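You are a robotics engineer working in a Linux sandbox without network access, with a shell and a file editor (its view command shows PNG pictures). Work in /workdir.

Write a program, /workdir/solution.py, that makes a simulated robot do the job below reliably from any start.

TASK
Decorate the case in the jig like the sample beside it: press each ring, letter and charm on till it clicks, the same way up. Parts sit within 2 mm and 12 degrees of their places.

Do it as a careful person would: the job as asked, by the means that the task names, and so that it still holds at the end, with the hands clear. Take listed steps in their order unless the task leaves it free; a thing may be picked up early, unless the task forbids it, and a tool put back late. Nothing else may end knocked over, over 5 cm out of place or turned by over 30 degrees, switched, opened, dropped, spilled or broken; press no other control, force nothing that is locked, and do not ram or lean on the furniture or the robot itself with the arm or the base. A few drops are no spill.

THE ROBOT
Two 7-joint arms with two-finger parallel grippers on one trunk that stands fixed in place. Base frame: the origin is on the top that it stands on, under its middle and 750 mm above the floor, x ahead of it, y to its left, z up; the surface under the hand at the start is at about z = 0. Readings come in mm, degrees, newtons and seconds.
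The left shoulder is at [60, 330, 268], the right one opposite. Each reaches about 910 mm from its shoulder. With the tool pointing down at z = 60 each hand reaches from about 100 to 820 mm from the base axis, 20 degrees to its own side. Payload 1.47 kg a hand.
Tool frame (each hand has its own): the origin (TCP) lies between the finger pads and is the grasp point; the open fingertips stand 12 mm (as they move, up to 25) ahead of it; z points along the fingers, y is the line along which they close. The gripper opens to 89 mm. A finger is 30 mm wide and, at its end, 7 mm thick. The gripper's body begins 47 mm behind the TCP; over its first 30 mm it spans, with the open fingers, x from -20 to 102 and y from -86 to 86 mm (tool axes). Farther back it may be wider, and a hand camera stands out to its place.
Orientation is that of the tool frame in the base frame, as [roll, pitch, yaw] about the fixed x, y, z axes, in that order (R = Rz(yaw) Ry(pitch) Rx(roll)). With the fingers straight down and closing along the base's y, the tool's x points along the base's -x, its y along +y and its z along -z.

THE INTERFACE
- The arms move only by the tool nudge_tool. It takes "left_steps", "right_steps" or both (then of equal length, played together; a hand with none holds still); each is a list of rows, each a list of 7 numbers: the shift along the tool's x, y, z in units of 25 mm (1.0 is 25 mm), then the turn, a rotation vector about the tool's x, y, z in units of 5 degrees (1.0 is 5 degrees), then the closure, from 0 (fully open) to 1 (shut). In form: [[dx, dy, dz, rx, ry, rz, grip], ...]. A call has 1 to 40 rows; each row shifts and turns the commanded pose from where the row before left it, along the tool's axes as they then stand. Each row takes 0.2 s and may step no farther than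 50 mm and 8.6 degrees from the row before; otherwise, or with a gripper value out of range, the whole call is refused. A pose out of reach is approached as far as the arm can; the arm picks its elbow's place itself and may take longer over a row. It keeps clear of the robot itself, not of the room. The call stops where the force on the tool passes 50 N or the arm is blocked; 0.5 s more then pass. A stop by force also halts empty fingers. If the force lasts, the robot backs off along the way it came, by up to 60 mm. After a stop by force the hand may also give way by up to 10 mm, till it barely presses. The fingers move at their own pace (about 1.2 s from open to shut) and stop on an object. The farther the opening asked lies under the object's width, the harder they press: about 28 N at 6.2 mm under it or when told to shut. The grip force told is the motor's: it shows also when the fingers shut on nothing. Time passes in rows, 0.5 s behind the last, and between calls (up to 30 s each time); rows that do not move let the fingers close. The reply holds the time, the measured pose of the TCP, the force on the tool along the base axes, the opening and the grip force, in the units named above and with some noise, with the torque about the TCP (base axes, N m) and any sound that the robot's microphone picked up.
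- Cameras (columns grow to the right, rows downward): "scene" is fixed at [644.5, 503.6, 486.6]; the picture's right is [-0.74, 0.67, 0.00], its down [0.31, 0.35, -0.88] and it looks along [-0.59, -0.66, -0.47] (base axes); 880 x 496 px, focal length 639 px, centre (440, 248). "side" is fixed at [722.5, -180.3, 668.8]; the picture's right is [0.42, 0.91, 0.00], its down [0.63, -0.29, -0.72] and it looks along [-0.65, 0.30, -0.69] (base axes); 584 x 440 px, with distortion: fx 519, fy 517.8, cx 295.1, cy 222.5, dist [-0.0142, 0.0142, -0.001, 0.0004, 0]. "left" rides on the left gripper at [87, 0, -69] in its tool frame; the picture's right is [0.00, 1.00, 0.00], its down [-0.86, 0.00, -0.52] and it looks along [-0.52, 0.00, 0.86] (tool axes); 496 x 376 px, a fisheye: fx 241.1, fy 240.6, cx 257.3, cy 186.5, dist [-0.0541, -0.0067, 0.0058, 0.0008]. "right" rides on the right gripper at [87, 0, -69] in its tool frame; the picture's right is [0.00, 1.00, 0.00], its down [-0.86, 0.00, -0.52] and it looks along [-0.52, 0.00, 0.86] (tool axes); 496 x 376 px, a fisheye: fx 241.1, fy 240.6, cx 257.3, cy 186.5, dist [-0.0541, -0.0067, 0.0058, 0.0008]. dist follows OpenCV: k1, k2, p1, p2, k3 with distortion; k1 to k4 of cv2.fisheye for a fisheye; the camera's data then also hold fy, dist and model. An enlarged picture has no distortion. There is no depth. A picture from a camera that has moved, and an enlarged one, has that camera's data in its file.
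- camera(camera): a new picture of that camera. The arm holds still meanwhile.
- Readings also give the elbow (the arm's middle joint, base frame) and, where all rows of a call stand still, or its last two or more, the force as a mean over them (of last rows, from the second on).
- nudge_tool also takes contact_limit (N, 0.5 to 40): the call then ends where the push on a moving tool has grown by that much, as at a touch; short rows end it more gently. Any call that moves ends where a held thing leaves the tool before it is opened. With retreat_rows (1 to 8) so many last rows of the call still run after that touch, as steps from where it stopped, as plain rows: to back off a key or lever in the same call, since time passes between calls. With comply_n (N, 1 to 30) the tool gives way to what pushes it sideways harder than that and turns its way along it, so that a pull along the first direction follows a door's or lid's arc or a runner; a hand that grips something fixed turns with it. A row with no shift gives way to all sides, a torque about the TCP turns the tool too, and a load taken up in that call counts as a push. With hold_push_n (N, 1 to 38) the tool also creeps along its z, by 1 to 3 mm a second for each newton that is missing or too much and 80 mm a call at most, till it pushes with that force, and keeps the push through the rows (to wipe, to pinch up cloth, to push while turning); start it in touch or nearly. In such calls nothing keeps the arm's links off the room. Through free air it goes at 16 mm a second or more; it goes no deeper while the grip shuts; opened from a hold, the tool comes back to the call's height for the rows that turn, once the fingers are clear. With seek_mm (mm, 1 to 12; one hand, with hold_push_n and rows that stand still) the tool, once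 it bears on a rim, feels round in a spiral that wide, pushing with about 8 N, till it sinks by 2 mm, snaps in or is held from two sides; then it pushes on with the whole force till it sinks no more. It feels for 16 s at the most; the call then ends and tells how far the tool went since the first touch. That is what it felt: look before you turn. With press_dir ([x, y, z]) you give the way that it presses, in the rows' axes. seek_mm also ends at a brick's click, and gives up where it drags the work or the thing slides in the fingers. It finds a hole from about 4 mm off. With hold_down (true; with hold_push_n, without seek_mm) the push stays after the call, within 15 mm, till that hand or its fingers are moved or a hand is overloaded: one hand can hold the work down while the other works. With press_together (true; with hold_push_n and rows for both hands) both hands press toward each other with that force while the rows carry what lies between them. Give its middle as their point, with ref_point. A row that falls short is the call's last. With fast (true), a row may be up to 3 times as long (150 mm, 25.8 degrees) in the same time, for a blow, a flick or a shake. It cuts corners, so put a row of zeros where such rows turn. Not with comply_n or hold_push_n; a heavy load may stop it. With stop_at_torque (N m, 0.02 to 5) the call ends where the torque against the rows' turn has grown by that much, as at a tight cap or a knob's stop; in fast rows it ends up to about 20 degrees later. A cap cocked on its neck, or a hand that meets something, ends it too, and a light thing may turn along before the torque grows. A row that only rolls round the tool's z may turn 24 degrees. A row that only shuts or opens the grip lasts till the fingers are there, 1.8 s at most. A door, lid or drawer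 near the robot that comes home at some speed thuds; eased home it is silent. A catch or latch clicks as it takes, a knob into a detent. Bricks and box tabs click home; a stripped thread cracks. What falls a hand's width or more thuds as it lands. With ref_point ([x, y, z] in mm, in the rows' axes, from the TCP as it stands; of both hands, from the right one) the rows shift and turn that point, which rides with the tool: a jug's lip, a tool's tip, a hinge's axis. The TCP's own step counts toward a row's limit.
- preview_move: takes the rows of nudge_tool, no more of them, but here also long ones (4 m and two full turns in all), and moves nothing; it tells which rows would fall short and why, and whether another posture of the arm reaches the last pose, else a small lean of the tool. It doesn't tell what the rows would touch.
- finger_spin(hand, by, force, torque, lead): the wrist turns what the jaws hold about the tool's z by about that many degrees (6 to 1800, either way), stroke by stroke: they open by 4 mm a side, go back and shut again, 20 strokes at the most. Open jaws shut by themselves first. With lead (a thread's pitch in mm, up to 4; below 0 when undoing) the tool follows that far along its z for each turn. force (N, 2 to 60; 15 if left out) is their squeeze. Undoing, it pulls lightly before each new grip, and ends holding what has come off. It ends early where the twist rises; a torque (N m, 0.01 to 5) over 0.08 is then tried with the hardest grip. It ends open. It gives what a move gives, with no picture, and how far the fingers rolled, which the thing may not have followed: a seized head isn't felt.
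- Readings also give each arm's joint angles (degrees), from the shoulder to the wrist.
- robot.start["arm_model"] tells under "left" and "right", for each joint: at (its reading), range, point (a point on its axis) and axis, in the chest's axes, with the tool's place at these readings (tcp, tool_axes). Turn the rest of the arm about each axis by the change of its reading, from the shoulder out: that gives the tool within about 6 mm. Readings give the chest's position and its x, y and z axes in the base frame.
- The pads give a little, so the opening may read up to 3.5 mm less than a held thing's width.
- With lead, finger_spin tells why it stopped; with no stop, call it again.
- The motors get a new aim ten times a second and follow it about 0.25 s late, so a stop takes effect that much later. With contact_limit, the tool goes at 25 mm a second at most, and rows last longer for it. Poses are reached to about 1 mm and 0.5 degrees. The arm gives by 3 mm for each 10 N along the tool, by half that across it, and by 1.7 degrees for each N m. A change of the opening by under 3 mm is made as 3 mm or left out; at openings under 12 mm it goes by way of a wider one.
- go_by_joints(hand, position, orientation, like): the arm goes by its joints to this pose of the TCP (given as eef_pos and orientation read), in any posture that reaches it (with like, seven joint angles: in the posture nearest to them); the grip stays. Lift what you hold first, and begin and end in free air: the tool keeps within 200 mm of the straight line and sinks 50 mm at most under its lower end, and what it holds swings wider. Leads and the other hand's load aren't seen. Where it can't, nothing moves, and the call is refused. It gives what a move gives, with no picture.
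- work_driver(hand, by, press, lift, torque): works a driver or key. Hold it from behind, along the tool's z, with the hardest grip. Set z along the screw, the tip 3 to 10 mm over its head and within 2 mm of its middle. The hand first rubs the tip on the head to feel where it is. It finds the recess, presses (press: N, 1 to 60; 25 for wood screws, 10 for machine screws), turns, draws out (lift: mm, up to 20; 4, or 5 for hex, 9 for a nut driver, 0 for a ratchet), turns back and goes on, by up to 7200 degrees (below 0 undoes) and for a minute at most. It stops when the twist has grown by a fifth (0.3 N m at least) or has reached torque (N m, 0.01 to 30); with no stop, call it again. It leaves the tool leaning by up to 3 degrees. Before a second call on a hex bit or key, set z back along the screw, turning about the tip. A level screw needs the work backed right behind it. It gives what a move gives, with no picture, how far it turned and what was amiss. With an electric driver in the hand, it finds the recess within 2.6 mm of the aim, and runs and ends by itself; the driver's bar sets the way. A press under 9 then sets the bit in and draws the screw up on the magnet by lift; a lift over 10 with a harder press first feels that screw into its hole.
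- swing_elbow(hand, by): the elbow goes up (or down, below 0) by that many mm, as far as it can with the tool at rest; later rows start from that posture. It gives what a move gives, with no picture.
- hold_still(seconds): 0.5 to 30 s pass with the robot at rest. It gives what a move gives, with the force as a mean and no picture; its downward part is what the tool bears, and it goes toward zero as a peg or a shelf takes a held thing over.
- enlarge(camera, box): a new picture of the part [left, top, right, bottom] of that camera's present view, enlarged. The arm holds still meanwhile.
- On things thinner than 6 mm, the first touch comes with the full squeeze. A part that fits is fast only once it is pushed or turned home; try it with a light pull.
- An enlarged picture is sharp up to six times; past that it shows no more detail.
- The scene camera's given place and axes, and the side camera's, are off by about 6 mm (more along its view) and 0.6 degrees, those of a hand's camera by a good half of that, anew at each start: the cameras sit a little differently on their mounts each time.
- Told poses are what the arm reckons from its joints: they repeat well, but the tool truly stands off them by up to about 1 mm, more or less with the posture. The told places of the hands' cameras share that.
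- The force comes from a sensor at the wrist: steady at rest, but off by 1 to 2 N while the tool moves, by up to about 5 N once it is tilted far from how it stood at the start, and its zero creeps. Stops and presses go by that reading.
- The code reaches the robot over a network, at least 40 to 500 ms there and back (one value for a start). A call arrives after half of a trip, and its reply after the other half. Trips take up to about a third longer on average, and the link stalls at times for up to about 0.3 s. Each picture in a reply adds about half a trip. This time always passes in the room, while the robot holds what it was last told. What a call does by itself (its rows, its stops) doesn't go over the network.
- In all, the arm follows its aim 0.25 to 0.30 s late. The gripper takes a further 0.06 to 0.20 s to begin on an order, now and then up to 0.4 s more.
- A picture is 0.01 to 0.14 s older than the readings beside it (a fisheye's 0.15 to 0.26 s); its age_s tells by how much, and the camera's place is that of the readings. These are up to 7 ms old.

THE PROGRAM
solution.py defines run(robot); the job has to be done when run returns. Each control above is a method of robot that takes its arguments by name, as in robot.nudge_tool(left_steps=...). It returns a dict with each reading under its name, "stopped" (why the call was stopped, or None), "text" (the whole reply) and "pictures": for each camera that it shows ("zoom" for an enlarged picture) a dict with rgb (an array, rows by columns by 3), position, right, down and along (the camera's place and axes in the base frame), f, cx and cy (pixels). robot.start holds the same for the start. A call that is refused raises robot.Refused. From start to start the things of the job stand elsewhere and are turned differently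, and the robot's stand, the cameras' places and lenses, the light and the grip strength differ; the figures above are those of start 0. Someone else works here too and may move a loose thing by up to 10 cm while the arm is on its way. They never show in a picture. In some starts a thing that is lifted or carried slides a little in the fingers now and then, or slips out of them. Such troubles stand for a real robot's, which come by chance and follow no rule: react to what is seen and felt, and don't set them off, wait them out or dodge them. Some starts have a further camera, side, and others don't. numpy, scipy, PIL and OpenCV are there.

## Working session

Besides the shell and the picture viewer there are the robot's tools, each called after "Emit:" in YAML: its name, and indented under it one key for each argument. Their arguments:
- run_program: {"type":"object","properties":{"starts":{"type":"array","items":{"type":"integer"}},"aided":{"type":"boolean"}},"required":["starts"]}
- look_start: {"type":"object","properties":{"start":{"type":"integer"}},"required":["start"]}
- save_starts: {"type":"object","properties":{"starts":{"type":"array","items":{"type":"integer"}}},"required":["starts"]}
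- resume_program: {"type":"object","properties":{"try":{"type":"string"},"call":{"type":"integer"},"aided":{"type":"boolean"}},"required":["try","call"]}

Start 0 reads:
time: 0.0
left_eef_pos: [354.7, 165.5, 339.4]
left_orientation: [180.0, 0.0, 179.9]
left_contact_force: [0.0, 0.0, 0.0]
left_moment: [0.0, 0.0, 0.0]
left_grip_width: 89.0
left_grip_force: 0.0
left_joint angles: [61.8, -30.8, -24.3, 124.2, -12.2, 84.4, -138.2]
left_elbow: [28.0, 436.3, 543.9]
right_eef_pos: [358.4, -156.9, 338.0]
right_orientation: [180.0, -0.1, 180.0]
right_contact_force: [0.0, 0.0, 0.0]
right_moment: [0.0, 0.0, 0.0]
right_grip_width: 89.0
right_grip_force: 0.0
right_joint angles: [59.2, -28.4, -22.2, 123.3, -10.4, 83.5, -139.4]
right_elbow: [28.0, -423.0, 549.2]
chest position: [0.2, -0.2, 268.1]
chest axes: [[1.0, -0.0002, 0.0], [0.0002, 1.0, 0.0], [0.0, 0.0, 1.0]]
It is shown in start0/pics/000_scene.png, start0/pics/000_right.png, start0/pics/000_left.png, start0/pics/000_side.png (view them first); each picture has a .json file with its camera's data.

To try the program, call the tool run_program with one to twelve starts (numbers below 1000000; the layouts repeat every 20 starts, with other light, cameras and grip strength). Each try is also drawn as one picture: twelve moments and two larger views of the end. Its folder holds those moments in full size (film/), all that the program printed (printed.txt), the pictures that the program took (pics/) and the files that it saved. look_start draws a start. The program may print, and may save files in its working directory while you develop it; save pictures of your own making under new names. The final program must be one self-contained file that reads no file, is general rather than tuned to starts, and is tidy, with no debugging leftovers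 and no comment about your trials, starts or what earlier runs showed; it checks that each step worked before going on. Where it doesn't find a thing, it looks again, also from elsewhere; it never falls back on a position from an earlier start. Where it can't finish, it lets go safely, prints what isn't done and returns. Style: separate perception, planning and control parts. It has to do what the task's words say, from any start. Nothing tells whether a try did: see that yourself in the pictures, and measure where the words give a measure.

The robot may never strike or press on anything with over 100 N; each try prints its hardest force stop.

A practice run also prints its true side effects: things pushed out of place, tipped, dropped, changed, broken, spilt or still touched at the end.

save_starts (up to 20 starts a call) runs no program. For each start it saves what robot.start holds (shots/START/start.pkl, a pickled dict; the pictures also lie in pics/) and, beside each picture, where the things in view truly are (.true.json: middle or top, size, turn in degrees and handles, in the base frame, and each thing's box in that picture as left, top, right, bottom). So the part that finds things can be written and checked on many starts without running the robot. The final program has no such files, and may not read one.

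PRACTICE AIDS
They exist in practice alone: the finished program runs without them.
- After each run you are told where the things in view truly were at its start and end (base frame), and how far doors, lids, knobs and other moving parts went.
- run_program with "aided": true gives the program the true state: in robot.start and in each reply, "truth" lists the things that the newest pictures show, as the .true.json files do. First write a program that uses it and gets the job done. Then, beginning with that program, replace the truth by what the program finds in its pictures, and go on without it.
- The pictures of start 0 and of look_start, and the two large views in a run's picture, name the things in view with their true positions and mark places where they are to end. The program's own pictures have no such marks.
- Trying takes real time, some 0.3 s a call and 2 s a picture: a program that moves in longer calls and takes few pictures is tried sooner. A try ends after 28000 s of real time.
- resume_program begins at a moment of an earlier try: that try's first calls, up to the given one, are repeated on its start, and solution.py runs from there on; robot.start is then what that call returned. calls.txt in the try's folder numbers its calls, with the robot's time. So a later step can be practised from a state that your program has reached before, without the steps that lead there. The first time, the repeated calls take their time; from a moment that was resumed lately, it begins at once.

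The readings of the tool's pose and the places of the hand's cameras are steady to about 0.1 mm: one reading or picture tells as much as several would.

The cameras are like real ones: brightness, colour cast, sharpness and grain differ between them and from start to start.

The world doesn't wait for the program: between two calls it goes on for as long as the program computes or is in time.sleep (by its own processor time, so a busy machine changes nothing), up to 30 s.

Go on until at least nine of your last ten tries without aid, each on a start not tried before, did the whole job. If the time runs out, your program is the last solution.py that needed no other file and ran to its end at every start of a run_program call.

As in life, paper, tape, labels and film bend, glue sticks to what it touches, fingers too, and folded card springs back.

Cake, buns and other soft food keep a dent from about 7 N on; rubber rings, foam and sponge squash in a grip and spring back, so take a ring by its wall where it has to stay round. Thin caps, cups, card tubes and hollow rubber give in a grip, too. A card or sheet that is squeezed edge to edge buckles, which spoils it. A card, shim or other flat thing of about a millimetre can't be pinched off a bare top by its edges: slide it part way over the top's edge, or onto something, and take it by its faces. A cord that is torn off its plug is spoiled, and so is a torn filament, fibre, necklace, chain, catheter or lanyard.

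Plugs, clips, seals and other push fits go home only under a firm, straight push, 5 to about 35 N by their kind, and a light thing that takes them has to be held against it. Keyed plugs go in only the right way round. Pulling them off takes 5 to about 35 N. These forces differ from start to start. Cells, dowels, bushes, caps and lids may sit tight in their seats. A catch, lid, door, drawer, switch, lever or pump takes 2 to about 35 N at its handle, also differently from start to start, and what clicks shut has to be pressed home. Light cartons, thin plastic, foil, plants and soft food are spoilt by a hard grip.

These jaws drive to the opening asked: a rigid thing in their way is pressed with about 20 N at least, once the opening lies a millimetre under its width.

```bash
cd /workdir; ls -laR . | head -50; cat start0/pics/*.json; nproc; free -g; python3 -c "import cv2, scipy, numpy, PIL; print(cv2.__version__, scipy.__version__, numpy.__version__, PIL.__version__)"
```

```text
.:
total 16
drwxr-xr-x  4 agent agent 4096 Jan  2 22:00 .
drwxr-xr-x 22 root  root  4096 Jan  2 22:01 ..
drwxr-xr-x  2 agent agent 4096 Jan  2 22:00 pics
drwxr-xr-x  3 agent agent 4096 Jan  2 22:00 start0

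./pics:
total 8
drwxr-xr-x 2 agent agent 4096 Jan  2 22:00 .
drwxr-xr-x 4 agent agent 4096 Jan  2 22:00 ..

./start0:
total 12
drwxr-xr-x 3 agent agent 4096 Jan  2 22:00 .
drwxr-xr-x 4 agent agent 4096 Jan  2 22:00 ..
drwxr-xr-x 2 agent agent 4096 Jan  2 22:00 pics

./start0/pics:
total 1496
drwxr-xr-x 2 agent agent   4096 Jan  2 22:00 .
drwxr-xr-x 3 agent agent   4096 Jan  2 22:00 ..
-rw-r--r-- 1 agent agent    269 Jan  1  1970 000_left.json
-rw-r--r-- 1 agent agent 280351 Jan  1  1970 000_left.png
-rw-r--r-- 1 agent agent    271 Jan  1  1970 000_right.json
-rw-r--r-- 1 agent agent 279439 Jan  1  1970 000_right.png
-rw-r--r-- 1 agent agent    194 Jan  1  1970 000_scene.json
-rw-r--r-- 1 agent agent 574975 Jan  1  1970 000_scene.png
-rw-r--r-- 1 agent agent    271 Jan  1  1970 000_side.json
-rw-r--r-- 1 agent agent 362224 Jan  1  1970 000_side.png
{"position": [268.0, 167.2, 408.0], "right": [-0.0004, 1.0, 0.0004], "down": [0.8566, 0.0001, 0.5159], "along": [0.5159, 0.0005, -0.8566], "f": 241.1, "cx": 257.3, "cy": 186.5, "fy": 240.6, "dist": [-0.0541, -0.0067, 0.0058, 0.0008], "model": "fisheye", "age_s": 0.202}{"position": [272.5, -156.4, 406.5], "right": [-0.0017, 1.0, -0.0005], "down": [0.8577, 0.0017, 0.5141], "along": [0.5141, 0.0006, -0.8577], "f": 241.1, "cx": 257.3, "cy": 186.5, "fy": 240.6, "dist": [-0.0541, -0.0067, 0.0058, 0.0008], "model": "fisheye", "age_s": 0.246}{"position": [644.5, 503.6, 486.6], "right": [-0.7413, 0.6712, 0.0], "down": [0.3136, 0.3463, -0.8841], "along": [-0.5934, -0.6554, -0.4672], "f": 639.3, "cx": 440.0, "cy": 248.0, "age_s": 0.09}{"position": [722.5, -180.3, 668.8], "right": [0.4208, 0.9071, 0.0], "down": [0.6279, -0.2913, -0.7217], "along": [-0.6547, 0.3037, -0.6922], "f": 519.0, "cx": 295.1, "cy": 222.5, "fy": 517.8, "dist": [-0.0142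, 0.0142, -0.001, 0.0004, 0], "model": "radial", "age_s": 0.1}2
               total        used        free      shared  buff/cache   available
Mem:               3           0           3           0           0           3
Swap:              0           0           0
4.12.0 1.16.1 2.3.5 12.3.0
```

View /workdir/start0/pics/000_scene.png

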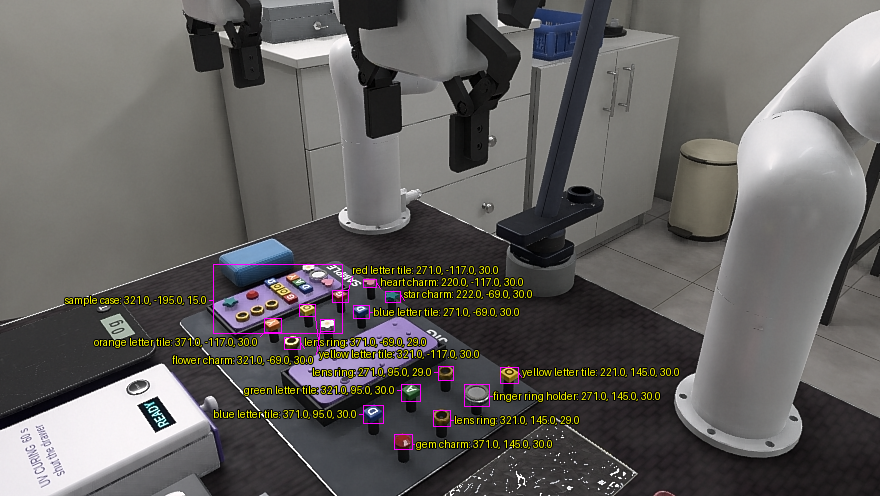

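View /workdir/start0/pics/000_right.png

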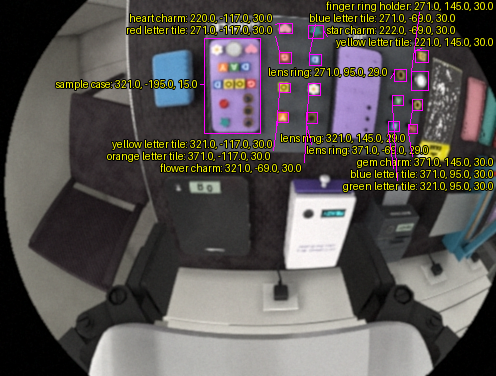

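View /workdir/start0/pics/000_left.png

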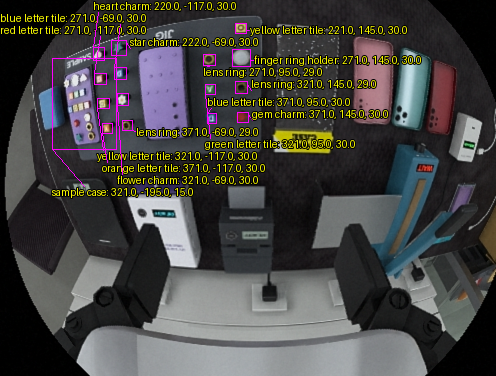

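View /workdir/start0/pics/000_side.png

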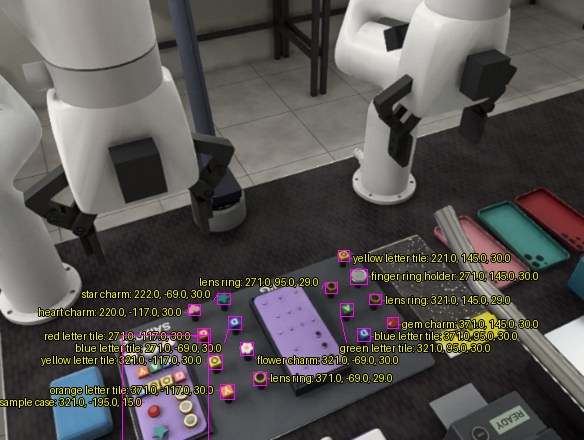

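Emit:
save_starts:
  starts: [0,1,2,3,4,5,6,7,8,9,10,11,12,13,14,15,16,17,18,19]

```text
shots/0: start.pkl, pics/000_scene.true.json, pics/000_right.true.json, pics/000_left.true.json, pics/000_side.true.json
shots/1: start.pkl, pics/000_scene.true.json, pics/000_right.true.json, pics/000_left.true.json, pics/000_side.true.json
shots/2: start.pkl, pics/000_scene.true.json, pics/000_right.true.json, pics/000_left.true.json, pics/000_side.true.json
shots/3: start.pkl, pics/000_scene.true.json, pics/000_right.true.json, pics/000_left.true.json, pics/000_side.true.json
shots/4: start.pkl, pics/000_scene.true.json, pics/000_right.true.json, pics/000_left.true.json, pics/000_side.true.json
shots/5: start.pkl, pics/000_scene.true.json, pics/000_right.true.json, pics/000_left.true.json, pics/000_side.true.json
shots/6: start.pkl, pics/000_scene.true.json, pics/000_right.true.json, pics/000_left.true.json, pics/000_side.true.json
shots/7: start.pkl, pics/000_scene.true.json, pics/000_right.true.json, pics/000_left.true.json, pics/000_side.true.json
shots/8: start.pkl, pics/000_scene.true.json, pics/000_right.true.json, pics/000_left.true.json, pics/000_side.true.json
shots/9: start.pkl, pics/000_scene.true.json, pics/000_right.true.json, pics/000_left.true.json, pics/000_side.true.json
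shots/10: start.pkl, pics/000_scene.true.json, pics/000_right.true.json, pics/000_left.true.json, pics/000_side.true.json
shots/11: start.pkl, pics/000_scene.true.json, pics/000_right.true.json, pics/000_left.true.json, pics/000_side.true.json
shots/12: start.pkl, pics/000_scene.true.json, pics/000_right.true.json, pics/000_left.true.json, pics/000_side.true.json
shots/13: start.pkl, pics/000_scene.true.json, pics/000_right.true.json, pics/000_left.true.json, pics/000_side.true.json
shots/14: start.pkl, pics/000_scene.true.json, pics/000_right.true.json, pics/000_left.true.json, pics/000_side.true.json
shots/15: start.pkl, pics/000_scene.true.json, pics/000_right.true.json, pics/000_left.true.json, pics/000_side.true.json
shots/16: start.pkl, pics/000_scene.true.json, pics/000_right.true.json, pics/000_left.true.json, pics/000_side.true.json
shots/17: start.pkl, pics/000_scene.true.json, pics/000_right.true.json, pics/000_left.true.json, pics/000_side.true.json
shots/18: start.pkl, pics/000_scene.true.json, pics/000_right.true.json, pics/000_left.true.json, pics/000_side.true.json
shots/19: start.pkl, pics/000_scene.true.json, pics/000_right.true.json, pics/000_left.true.json, pics/000_side.true.json
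```

```bash
cd /workdir; ls shots/0/pics; cat shots/0/pics/000_scene.true.json; echo; python3 -c "
import pickle
d=pickle.load(open('shots/0/start.pkl','rb'))
for k,v in d.items():
    if k=='pictures':
        for c,p in v.items(): print(c,{a:(b if a!='rgb' else b.shape) for a,b in p.items()})
    else: print(k,repr(v))
"
```

```text
000_left.json
000_left.png
000_left.true.json
000_right.json
000_right.png
000_right.true.json
000_scene.json
000_scene.png
000_scene.true.json
000_side.json
000_side.png
000_side.true.json
{"time_s": 0.0, "things": [{"name": "lens ring", "centre": [321.0, 145.0, 29.0], "size": [18.0, 18.0, 6.0], "yaw": -90.0, "tilt": 0, "foot_top_z": [26.0, 32.0], "box": [433, 410, 450, 426]}, {"name": "lens ring", "centre": [271.0, 95.0, 29.0], "size": [18.0, 18.0, 6.0], "yaw": -90.0, "tilt": 0, "foot_top_z": [26.0, 32.0], "box": [438, 366, 453, 380]}, {"name": "lens ring", "centre": [371.0, -69.0, 29.0], "size": [18.0, 18.0, 6.0], "yaw": -90.0, "tilt": 0, "foot_top_z": [26.0, 32.0], "box": [284, 337, 300, 349]}, {"name": "star charm", "centre": [222.0, -69.0, 30.0], "size": [21.0, 20.0, 8.0], "yaw": -90.0, "tilt": 0, "foot_top_z": [26.0, 34.0], "box": [385, 291, 400, 302]}, {"name": "gem charm", "centre": [371.0, 145.0, 30.0], "size": [17.0, 17.0, 8.0], "yaw": -90.0, "tilt": 0, "foot_top_z": [26.0, 34.0], "box": [394, 434, 412, 449]}, {"name": "red letter tile", "centre": [271.0, -117.0, 30.0], "size": [15.0, 15.0, 8.0], "yaw": -90.0, "tilt": 0, "foot_top_z": [26.0, 34.0], "box": [332, 290, 348, 302]}, {"name": "yellow letter tile", "centre": [221.0, 145.0, 30.0], "size": [15.0, 15.0, 8.0], "yaw": -90.0, "tilt": 0, "foot_top_z": [26.0, 34.0], "box": [500, 367, 518, 383]}, {"name": "yellow letter tile", "centre": [321.0, -117.0, 30.0], "size": [15.0, 15.0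, 8.0], "yaw": -90.0, "tilt": 0, "foot_top_z": [26.0, 34.0], "box": [299, 304, 315, 316]}, {"name": "blue letter tile", "centre": [371.0, 95.0, 30.0], "size": [15.0, 15.0, 8.0], "yaw": -90.0, "tilt": 0, "foot_top_z": [26.0, 34.0], "box": [363, 405, 383, 423]}, {"name": "blue letter tile", "centre": [271.0, -69.0, 30.0], "size": [15.0, 15.0, 8.0], "yaw": -90.0, "tilt": 0, "foot_top_z": [26.0, 34.0], "box": [353, 305, 369, 318]}, {"name": "green letter tile", "centre": [321.0, 95.0, 30.0], "size": [15.0, 15.0, 8.0], "yaw": -90.0, "tilt": 0, "foot_top_z": [26.0, 34.0], "box": [401, 384, 420, 401]}, {"name": "orange letter tile", "centre": [371.0, -117.0, 30.0], "size": [15.0, 15.0, 8.0], "yaw": -90.0, "tilt": 0, "foot_top_z": [26.0, 34.0], "box": [264, 318, 281, 332]}, {"name": "heart charm", "centre": [220.0, -117.0, 30.0], "size": [19.0, 17.0, 8.0], "yaw": -90.0, "tilt": 0, "foot_top_z": [26.0, 34.0], "box": [363, 279, 376, 287]}, {"name": "finger ring holder", "centre": [271.0, 145.0, 30.0], "size": [27.0, 27.0, 8.0], "yaw": -90.0, "tilt": 0, "foot_top_z": [26.0, 34.0], "box": [464, 384, 489, 406]}, {"name": "flower charm", "centre": [321.0, -69.0, 30.0], "size": [17.0, 19.0, 8.0], "yaw": -90.0, "tilt": 0, "foot_top_z": [26.0, 34.0], "box": [320, 319, 334, 331]}, {"name": "sample case", "centre": [321.0, -195.0, 15.0], "size": [80.0, 164.0, 18.0], "yaw": -90.0, "tilt": 0, "foot_top_z": [6.0, 24.0], "box": [213, 264, 342, 333]}]}
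stopped None
text 'time: 0.0\nleft_eef_pos: [354.7, 165.5, 339.4]\nleft_orientation: [180.0, 0.0, 179.9]\nleft_contact_force: [0.0, 0.0, 0.0]\nleft_moment: [0.0, 0.0, 0.0]\nleft_grip_width: 89.0\nleft_grip_force: 0.0\nleft_joint angles: [61.8, -30.8, -24.3, 124.2, -12.2, 84.4, -138.2]\nleft_elbow: [28.0, 436.3, 543.9]\nright_eef_pos: [358.4, -156.9, 338.0]\nright_orientation: [180.0, -0.1, 180.0]\nright_contact_force: [0.0, 0.0, 0.0]\nright_moment: [0.0, 0.0, 0.0]\nright_grip_width: 89.0\nright_grip_force: 0.0\nright_joint angles: [59.2, -28.4, -22.2, 123.3, -10.4, 83.5, -139.4]\nright_elbow: [28.0, -423.0, 549.2]\nchest position: [0.2, -0.2, 268.1]\nchest axes: [[1.0, -0.0002, 0.0], [0.0002, 1.0, 0.0], [0.0, 0.0, 1.0]]'
time 0.0
left_eef_pos [354.7, 165.5, 339.4]
left_orientation [180.0, 0.0, 179.9]
left_contact_force [0.0, 0.0, 0.0]
left_moment [0.0, 0.0, 0.0]
left_grip_width 89.0
left_grip_force 0.0
left_joint angles [61.8, -30.8, -24.3, 124.2, -12.2, 84.4, -138.2]
left_elbow [28.0, 436.3, 543.9]
right_eef_pos [358.4, -156.9, 338.0]
right_orientation [180.0, -0.1, 180.0]
right_contact_force [0.0, 0.0, 0.0]
right_moment [0.0, 0.0, 0.0]
right_grip_width 89.0
right_grip_force 0.0
right_joint angles [59.2, -28.4, -22.2, 123.3, -10.4, 83.5, -139.4]
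right_elbow [28.0, -423.0, 549.2]
chest position [0.2, -0.2, 268.1]
chest axes [[1.0, -0.0002, 0.0], [0.0002, 1.0, 0.0], [0.0, 0.0, 1.0]]
scene {'position': array([644.5, 503.6, 486.6]), 'right': array([-0.7413,  0.6712,  0.    ]), 'down': array([ 0.3136,  0.3463, -0.8841]), 'along': array([-0.5934, -0.6554, -0.4672]), 'f': 639.3, 'cx': 440.0, 'cy': 248.0, 'age_s': 0.09, 'rgb': (496, 880, 3)}
right {'position': array([ 272.5, -156.4,  406.5]), 'right': array([-1.7e-03,  1.0e+00, -5.0e-04]), 'down': array([0.8577, 0.0017, 0.5141]), 'along': array([ 5.141e-01,  6.000e-04, -8.577e-01]), 'f': 241.1, 'cx': 257.3, 'cy': 186.5, 'fy': 240.6, 'dist': array([-0.0541, -0.0067,  0.0058,  0.0008]), 'model': 'fisheye', 'age_s': 0.246, 'rgb': (376, 496, 3)}
left {'position': array([268. , 167.2, 408. ]), 'right': array([-4.e-04,  1.e+00,  4.e-04]), 'down': array([8.566e-01, 1.000e-04, 5.159e-01]), 'along': array([ 5.159e-01,  5.000e-04, -8.566e-01]), 'f': 241.1, 'cx': 257.3, 'cy': 186.5, 'fy': 240.6, 'dist': array([-0.0541, -0.0067,  0.0058,  0.0008]), 'model': 'fisheye', 'age_s': 0.202, 'rgb': (376, 496, 3)}
side {'position': array([ 722.5, -180.3,  668.8]), 'right': array([0.4208, 0.9071, 0.    ]), 'down': array([ 0.6279, -0.2913, -0.7217]), 'along': array([-0.6547,  0.3037, -0.6922]), 'f': 519.0, 'cx': 295.1, 'cy': 222.5, 'fy': 517.8, 'dist': array([-0.0142,  0.0142, -0.001 ,  0.0004,  0.    ]), 'model': 'radial', 'age_s': 0.1, 'rgb': (440, 584, 3)}
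arm_model {'left': {'at': [61.81, -30.77, -24.31, 124.22, -12.24, 84.41, -138.24], 'range': [[-175.0, 175.0], [-116.0, 118.0], [-175.0, 175.0], [-3.0, 181.0], [-175.0, 175.0], [-95.0, 178.0], [-175.0, 175.0]], 'point': [[60.0, 330.0, 0.0], [60.0, 330.0, 0.0], [-10.8, 462.1, 251.8], [27.7, 436.1, 276.3], [298.2, 216.2, 318.2], [298.2, 216.2, 318.2], [354.8, 165.5, 221.1]], 'axis': [[0.0, 0.0, -1.0], [0.8814, 0.4725, 0.0], [0.2417, -0.4509, -0.8592], [0.6361, 0.7423, -0.2106], [-0.7418, 0.6634, 0.0978], [0.6666, 0.7454, 0.0003], [0.0001, -0.0005, 1.0]], 'slides': [False, False, False, False, False, False, False], 'tcp': [354.8, 165.6, 71.3], 'tool_axes': [[-1.0, 0.0007, 0.0001], [0.0007, 1.0, 0.0005], [-0.0001, 0.0005, -1.0]]}, 'right': {'at': [59.2, -28.38, -22.18, 123.34, -10.35, 83.47, -139.36], 'range': [[-175.0, 175.0], [-116.0, 118.0], [-175.0, 175.0], [-3.0, 181.0], [-175.0, 175.0], [-95.0, 178.0], [-175.0, 175.0]], 'point': [[60.0, -330.0, 0.0], [60.0, -330.0, 0.0], [-11.3, -449.6, 257.8], [27.6, -423.1, 280.9], [301.4, -206.1, 316.9], [301.4, -206.1, 316.9], [358.8, -156.7, 219.8]], 'axis': [[0.0, 0.0, 1.0], [-0.859, 0.512, 0.0], [-0.2434, -0.4083, 0.8798], [-0.6253, 0.7595, 0.1795], [0.7532, 0.6475, -0.1159], [-0.6518, 0.7584, 0.001], [-0.0023, -0.0007, -1.0]], 'slides': [False, False, False, False, False, False, False], 'tcp': [358.5, -156.8, 70.0], 'tool_axes': [[-1.0, -0.0006, 0.0023], [-0.0006, 1.0, -0.0007], [-0.0023, -0.0007, -1.0]]}}
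```

```bash
cd /workdir; python3 -c "
import pickle,json,glob
for s in range(20):
    d=pickle.load(open(f'shots/{s}/start.pkl','rb'))
    print(s, list(d['pictures']), d['left_eef_pos'], d['right_eef_pos'], d['chest position'], d['pictures']['scene']['position'])
    T={}
    for f in glob.glob(f'shots/{s}/pics/*.true.json'):
        j=json.load(open(f))
        j=j if isinstance(j,list) else j.get('things',j)
        print('  ',f.split('/')[-1],len(j),end='')
    print()
"
```

```text
0 ['scene', 'right', 'left', 'side'] [354.7, 165.5, 339.4] [358.4, -156.9, 338.0] [0.2, -0.2, 268.1] [644.5 503.6 486.6]
   000_side.true.json 16   000_scene.true.json 16   000_right.true.json 16   000_left.true.json 16
1 ['scene', 'right', 'left', 'side'] [316.8, 45.0, 369.0] [349.6, -177.0, 343.1] [0.0, 0.0, 268.0] [ 479.8 -695.1  334.8]
   000_side.true.json 16   000_scene.true.json 16   000_right.true.json 16   000_left.true.json 16
2 ['scene', 'right', 'left', 'side'] [386.3, -68.1, 366.9] [439.6, -465.8, 284.3] [-0.2, -0.0, 268.0] [ 763.9 -713.4  487.4]
   000_side.true.json 16   000_scene.true.json 16   000_right.true.json 16   000_left.true.json 16
3 ['scene', 'right', 'left', 'side'] [384.9, -68.9, 333.5] [385.3, -450.0, 314.2] [0.1, -0.1, 267.9] [ 781.4 -693.9  330.8]
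   000_side.true.json 16   000_scene.true.json 16   000_right.true.json 16   000_left.true.json 16
4 ['scene', 'right', 'left', 'side'] [390.0, -35.6, 336.1] [376.2, -441.5, 302.0] [-0.2, 0.0, 268.0] [600.8 503.3 377.5]
   000_side.true.json 16   000_scene.true.json 16   000_right.true.json 16   000_left.true.json 16
5 ['scene', 'right', 'left', 'side'] [375.7, 110.4, 328.0] [390.3, -248.1, 324.8] [-0.0, -0.0, 268.1] [447.6 614.6 396. ]
   000_side.true.json 16   000_scene.true.json 16   000_right.true.json 16   000_left.true.json 16
6 ['scene', 'right', 'left', 'side'] [317.0, -44.4, 369.1] [367.5, -524.9, 331.4] [-0.0, -0.0, 268.0] [ 800.6 -743.3  335.4]
   000_side.true.json 16   000_scene.true.json 16   000_right.true.json 16   000_left.true.json 16
7 ['scene', 'right', 'left', 'side'] [387.2, -60.3, 336.8] [406.1, -496.1, 326.5] [-0.1, -0.0, 267.8] [ 762.6 -788.3  324.1]
   000_side.true.json 16   000_scene.true.json 16   000_right.true.json 16   000_left.true.json 16
8 ['scene', 'right', 'left', 'side'] [387.7, 58.0, 309.4] [412.9, -208.4, 313.8] [0.1, -0.1, 267.9] [193.4 676.9 402.7]
   000_side.true.json 16   000_scene.true.json 16   000_right.true.json 16   000_left.true.json 16
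9 ['scene', 'right', 'left', 'side'] [436.8, 152.6, 277.9] [421.8, -190.4, 299.6] [0.1, 0.1, 268.0] [172.  702.6 382.4]
   000_side.true.json 16   000_scene.true.json 16   000_right.true.json 16   000_left.true.json 16
10 ['scene', 'right', 'left', 'side'] [384.8, -74.3, 344.0] [411.2, -491.3, 281.1] [0.0, -0.1, 268.0] [384.9 574.3 412.3]
   000_side.true.json 16   000_scene.true.json 16   000_right.true.json 16   000_left.true.json 16
11 ['scene', 'right', 'left', 'side'] [388.1, -53.0, 334.3] [389.8, -535.5, 337.1] [-0.1, -0.1, 268.1] [ 631.7 -850.9  542.4]
   000_side.true.json 16   000_scene.true.json 16   000_right.true.json 16   000_left.true.json 16
12 ['scene', 'right', 'left', 'side'] [454.8, -86.0, 302.4] [390.7, -529.1, 367.4] [0.1, -0.0, 268.0] [ 869.5 -691.5  453.7]
   000_side.true.json 16   000_scene.true.json 16   000_right.true.json 16   000_left.true.json 16
13 ['scene', 'right', 'left', 'side'] [462.9, -7.6, 260.1] [417.7, -496.8, 275.0] [0.1, 0.1, 267.9] [ 853.6 -719.3  366.8]
   000_side.true.json 16   000_scene.true.json 16   000_right.true.json 16   000_left.true.json 16
14 ['scene', 'right', 'left', 'side'] [403.3, 227.0, 277.9] [445.6, -125.2, 272.6] [-0.1, -0.0, 268.0] [ 342.8 -665.5  370.3]
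   000_side.true.json 16   000_scene.true.json 16   000_right.true.json 16   000_left.true.json 16
15 ['scene', 'right', 'left', 'side'] [461.7, -29.9, 261.9] [394.7, -424.1, 326.8] [0.1, 0.0, 268.0] [ 753.1 -738.7  397.1]
   000_side.true.json 16   000_scene.true.json 16   000_right.true.json 16   000_left.true.json 16
16 ['scene', 'right', 'left', 'side'] [387.4, -54.6, 319.4] [424.1, -479.9, 263.1] [-0.0, 0.1, 268.1] [ 350.8 -965.6  426.1]
   000_side.true.json 16   000_scene.true.json 16   000_right.true.json 16   000_left.true.json 16
17 ['scene', 'right', 'left', 'side'] [462.4, -19.3, 333.9] [396.1, -435.1, 274.1] [0.0, 0.0, 268.0] [175.3 674.6 353.9]
   000_side.true.json 16   000_scene.true.json 16   000_right.true.json 16   000_left.true.json 16
18 ['scene', 'right', 'left', 'side'] [317.7, -41.4, 369.3] [379.1, -396.1, 329.3] [-0.0, -0.2, 268.1] [ 686.1 -710.8  419.2]
   000_side.true.json 16   000_scene.true.json 16   000_right.true.json 16   000_left.true.json 16
19 ['scene', 'right', 'left', 'side'] [345.6, 184.2, 367.1] [363.7, -145.9, 321.0] [0.1, -0.1, 267.9] [358.  732.2 326.1]
   000_side.true.json 16   000_scene.true.json 16   000_right.true.json 16   000_left.true.json 16
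```

```bash
cd /workdir; python3 -c "
import pickle,json,glob
for s in range(20):
    j=json.load(open(f'shots/{s}/pics/000_scene.true.json'))['things']
    print(s)
    print('  '+'; '.join(f\"{t['name'].replace(' letter tile','')} {t['centre'][0]:.0f},{t['centre'][1]:.0f},{t['centre'][2]:.0f} y{t['yaw']:.0f} {'x'.join(str(int(a)) for a in t['size'])}\" for t in j))
"; python3 -c "
from PIL import Image
for name,rng in (('a',range(0,10)),('b',range(10,20))):
    W=Image.new('RGB',(496*4,376*5))
    for i,s in enumerate(rng):
        for k,c in enumerate(('right','left')):
            W.paste(Image.open(f'/workdir/shots/{s}/pics/000_{c}.png'),(496*((i%2)*2+k),376*(i//2)))
    W.save(f'/workdir/pics/hands_{name}.png')
"
```

```text
0
  lens ring 321,145,29 y-90 18x18x6; lens ring 271,95,29 y-90 18x18x6; lens ring 371,-69,29 y-90 18x18x6; star charm 222,-69,30 y-90 21x20x8; gem charm 371,145,30 y-90 17x17x8; red 271,-117,30 y-90 15x15x8; yellow 221,145,30 y-90 15x15x8; yellow 321,-117,30 y-90 15x15x8; blue 371,95,30 y-90 15x15x8; blue 271,-69,30 y-90 15x15x8; green 321,95,30 y-90 15x15x8; orange 371,-117,30 y-90 15x15x8; heart charm 220,-117,30 y-90 19x17x8; finger ring holder 271,145,30 y-90 27x27x8; flower charm 321,-69,30 y-90 17x19x8; sample case 321,-195,15 y-90 80x164x18
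1
  lens ring 321,95,29 y-90 18x18x6; lens ring 271,45,29 y-90 18x18x6; lens ring 371,-119,29 y-90 18x18x6; star charm 222,-119,30 y-90 21x20x8; gem charm 371,95,30 y-90 17x17x8; red 271,-167,30 y-90 15x15x8; yellow 221,95,30 y-90 15x15x8; yellow 321,-167,30 y-90 15x15x8; blue 371,45,30 y-90 15x15x8; blue 271,-119,30 y-90 15x15x8; green 321,45,30 y-90 15x15x8; orange 371,-167,30 y-90 15x15x8; heart charm 220,-167,30 y-90 19x17x8; finger ring holder 271,95,30 y-90 27x27x8; flower charm 321,-119,30 y-90 17x19x8; sample case 321,-245,15 y-90 80x164x18
2Traceback (most recent call last):
  File "<string>", line 6, in <module>
    print('  '+'; '.join(f"{t['name'].replace(' letter tile','')} {t['centre'][0]:.0f},{t['centre'][1]:.0f},{t['centre'][2]:.0f} y{t['yaw']:.0f} {'x'.join(str(int(a)) for a in t['size'])}" for t in j))
               ~~~~~~~~~^^^^^^^^^^^^^^^^^^^^^^^^^^^^^^^^^^^^^^^^^^^^^^^^^^^^^^^^^^^^^^^^^^^^^^^^^^^^^^^^^^^^^^^^^^^^^^^^^^^^^^^^^^^^^^^^^^^^^^^^^^^^^^^^^^^^^^^^^^^^^^^^^^^^^^^^^^^^^^^^^^^^^^^^^^^^^^^^
  File "<string>", line 6, in <genexpr>
    print('  '+'; '.join(f"{t['name'].replace(' letter tile','')} {t['centre'][0]:.0f},{t['centre'][1]:.0f},{t['centre'][2]:.0f} y{t['yaw']:.0f} {'x'.join(str(int(a)) for a in t['size'])}" for t in j))
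                                                                                                                                   ~^^^^^^^
KeyError: 'yaw'
```

View /workdir/pics/hands_a.png

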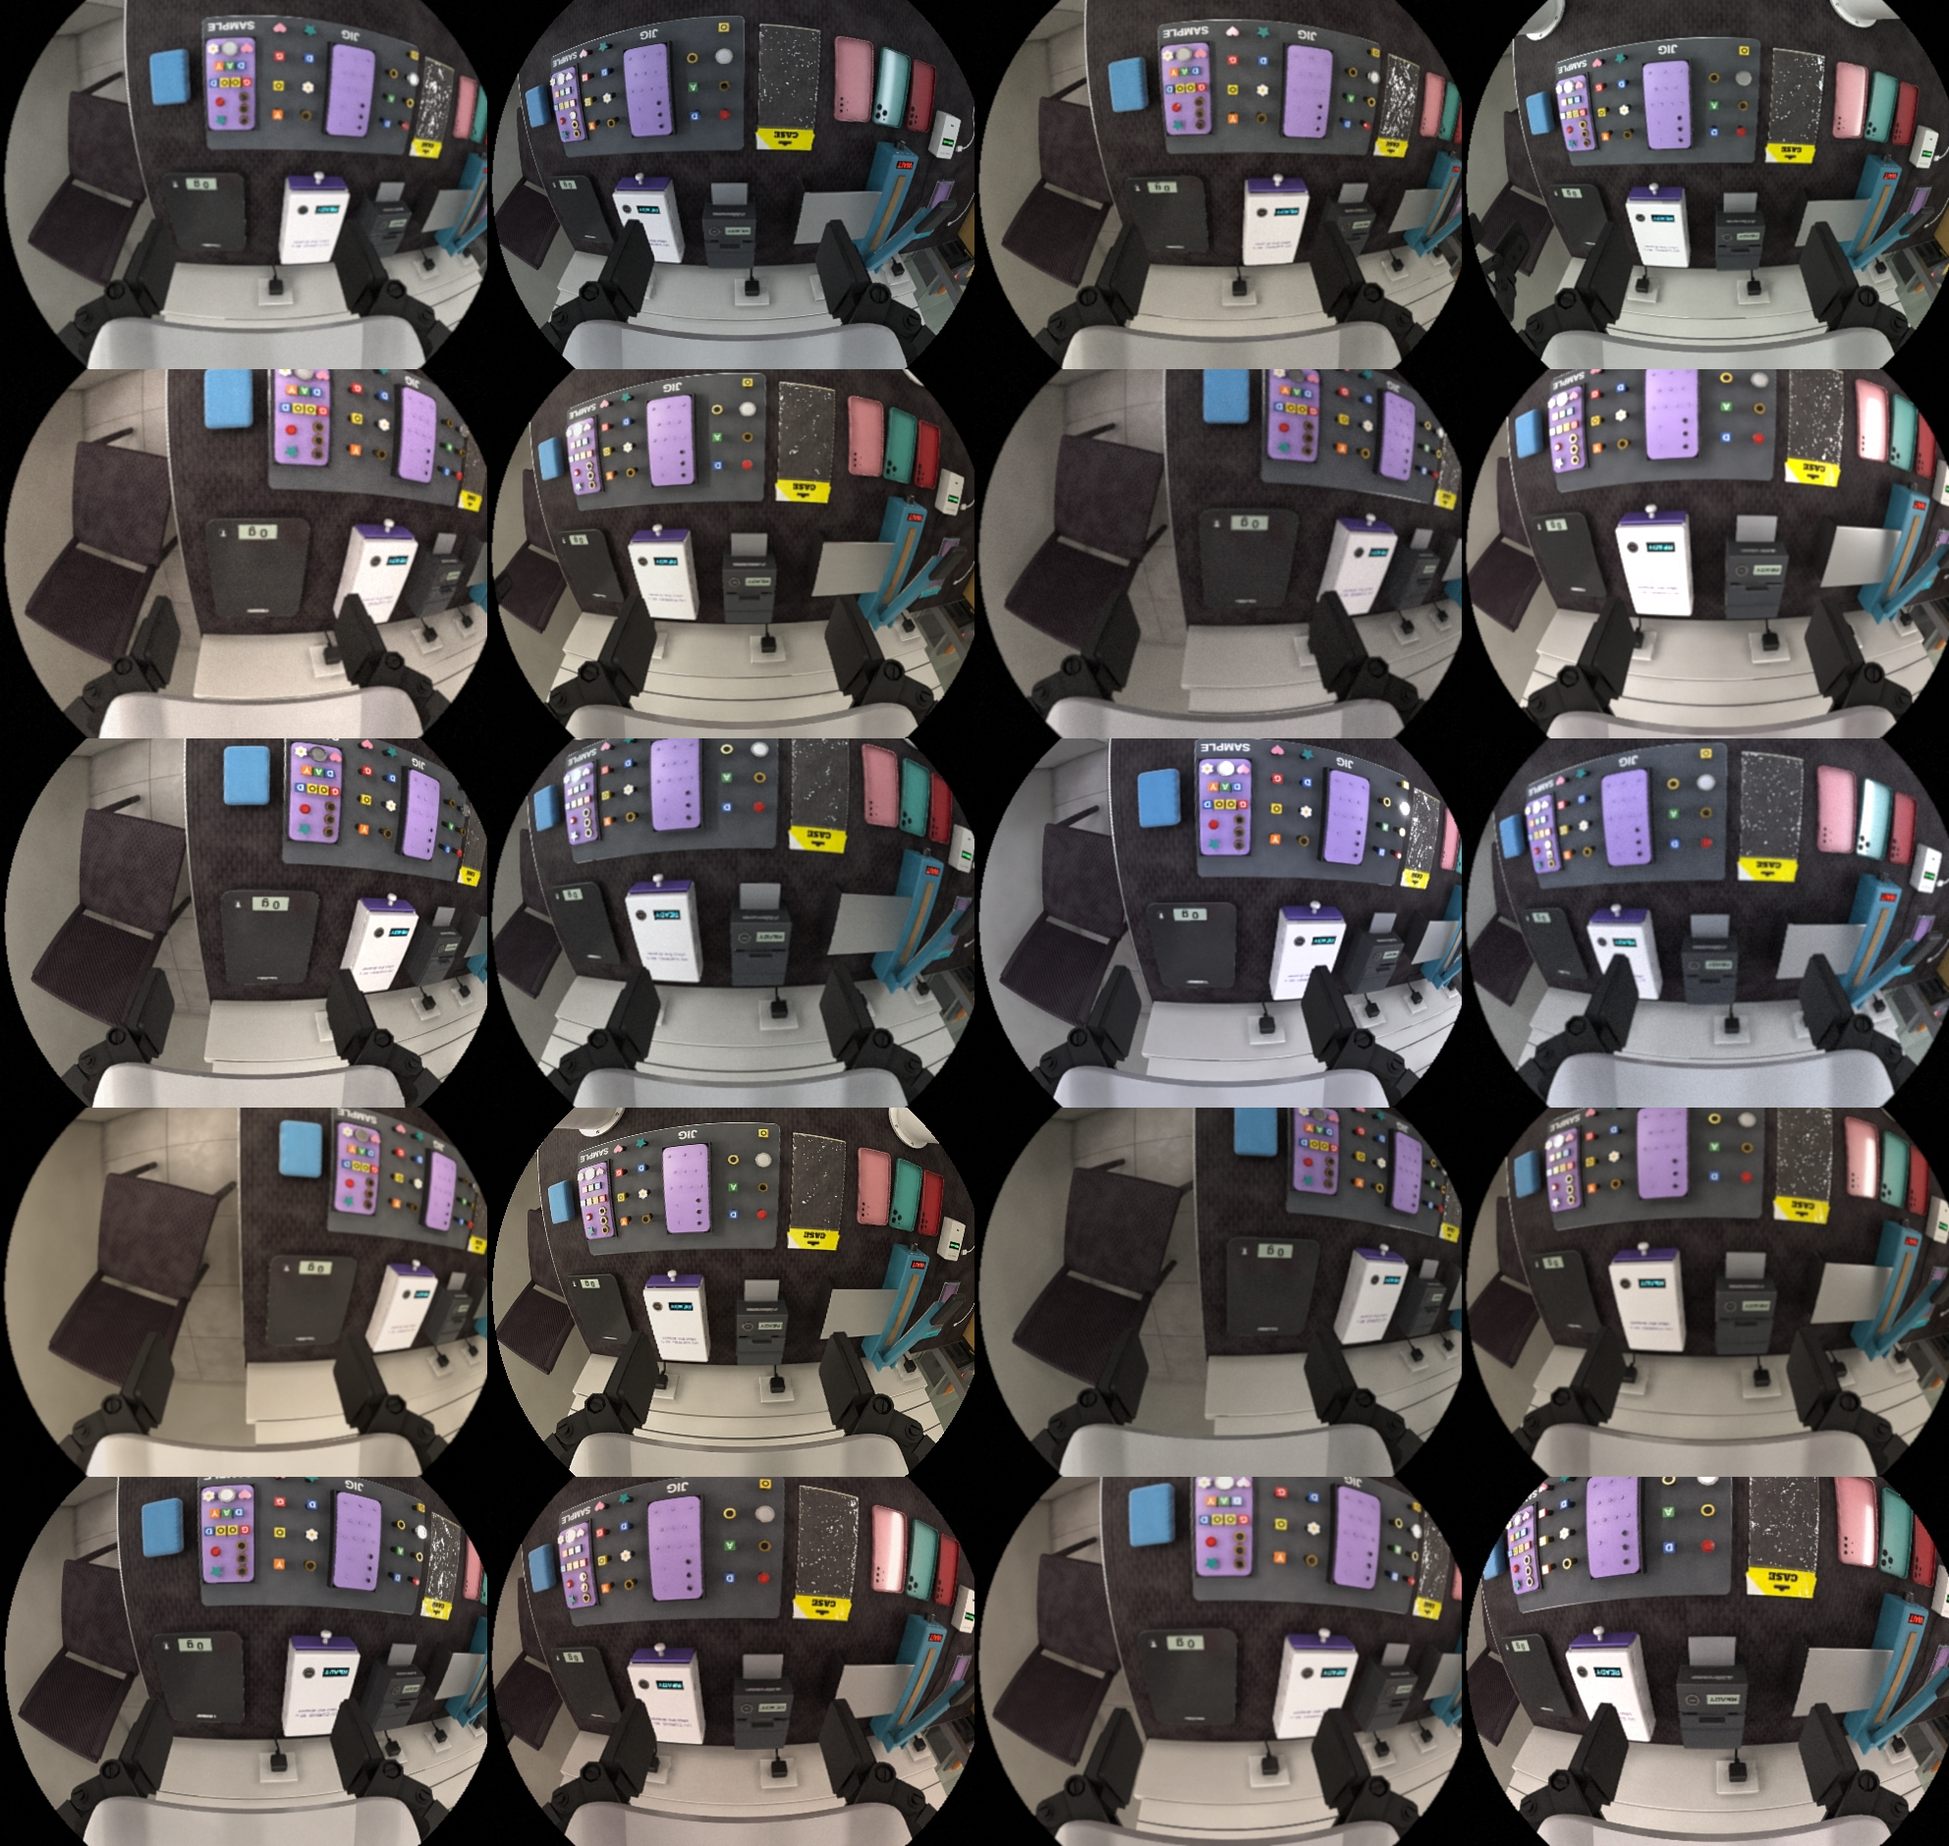

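```bash
cd /workdir; python3 -c "
import pickle,json,glob
for s in range(2,20):
    j=json.load(open(f'shots/{s}/pics/000_scene.true.json'))['things']
    o=[t for t in j if t['name']=='sample case'][0]['centre']
    print(s,o, sorted(set(str(t.get('yaw')) for t in j)))
    print('  '+'; '.join(f\"{t['name'].split()[0]} {t['centre'][0]-o[0]:.0f},{t['centre'][1]-o[1]:.0f}\" for t in j))
print(json.load(open('shots/2/pics/000_scene.true.json'))['things'][:4])
"
```

```text
Traceback (most recent call last):
  File "<string>", line 5, in <module>
    o=[t for t in j if t['name']=='sample case'][0]['centre']
      ~~~~~~~~~~~~~~~~~~~~~~~~~~~~~~~~~~~~~~~~~~^^^
IndexError: list index out of range
```

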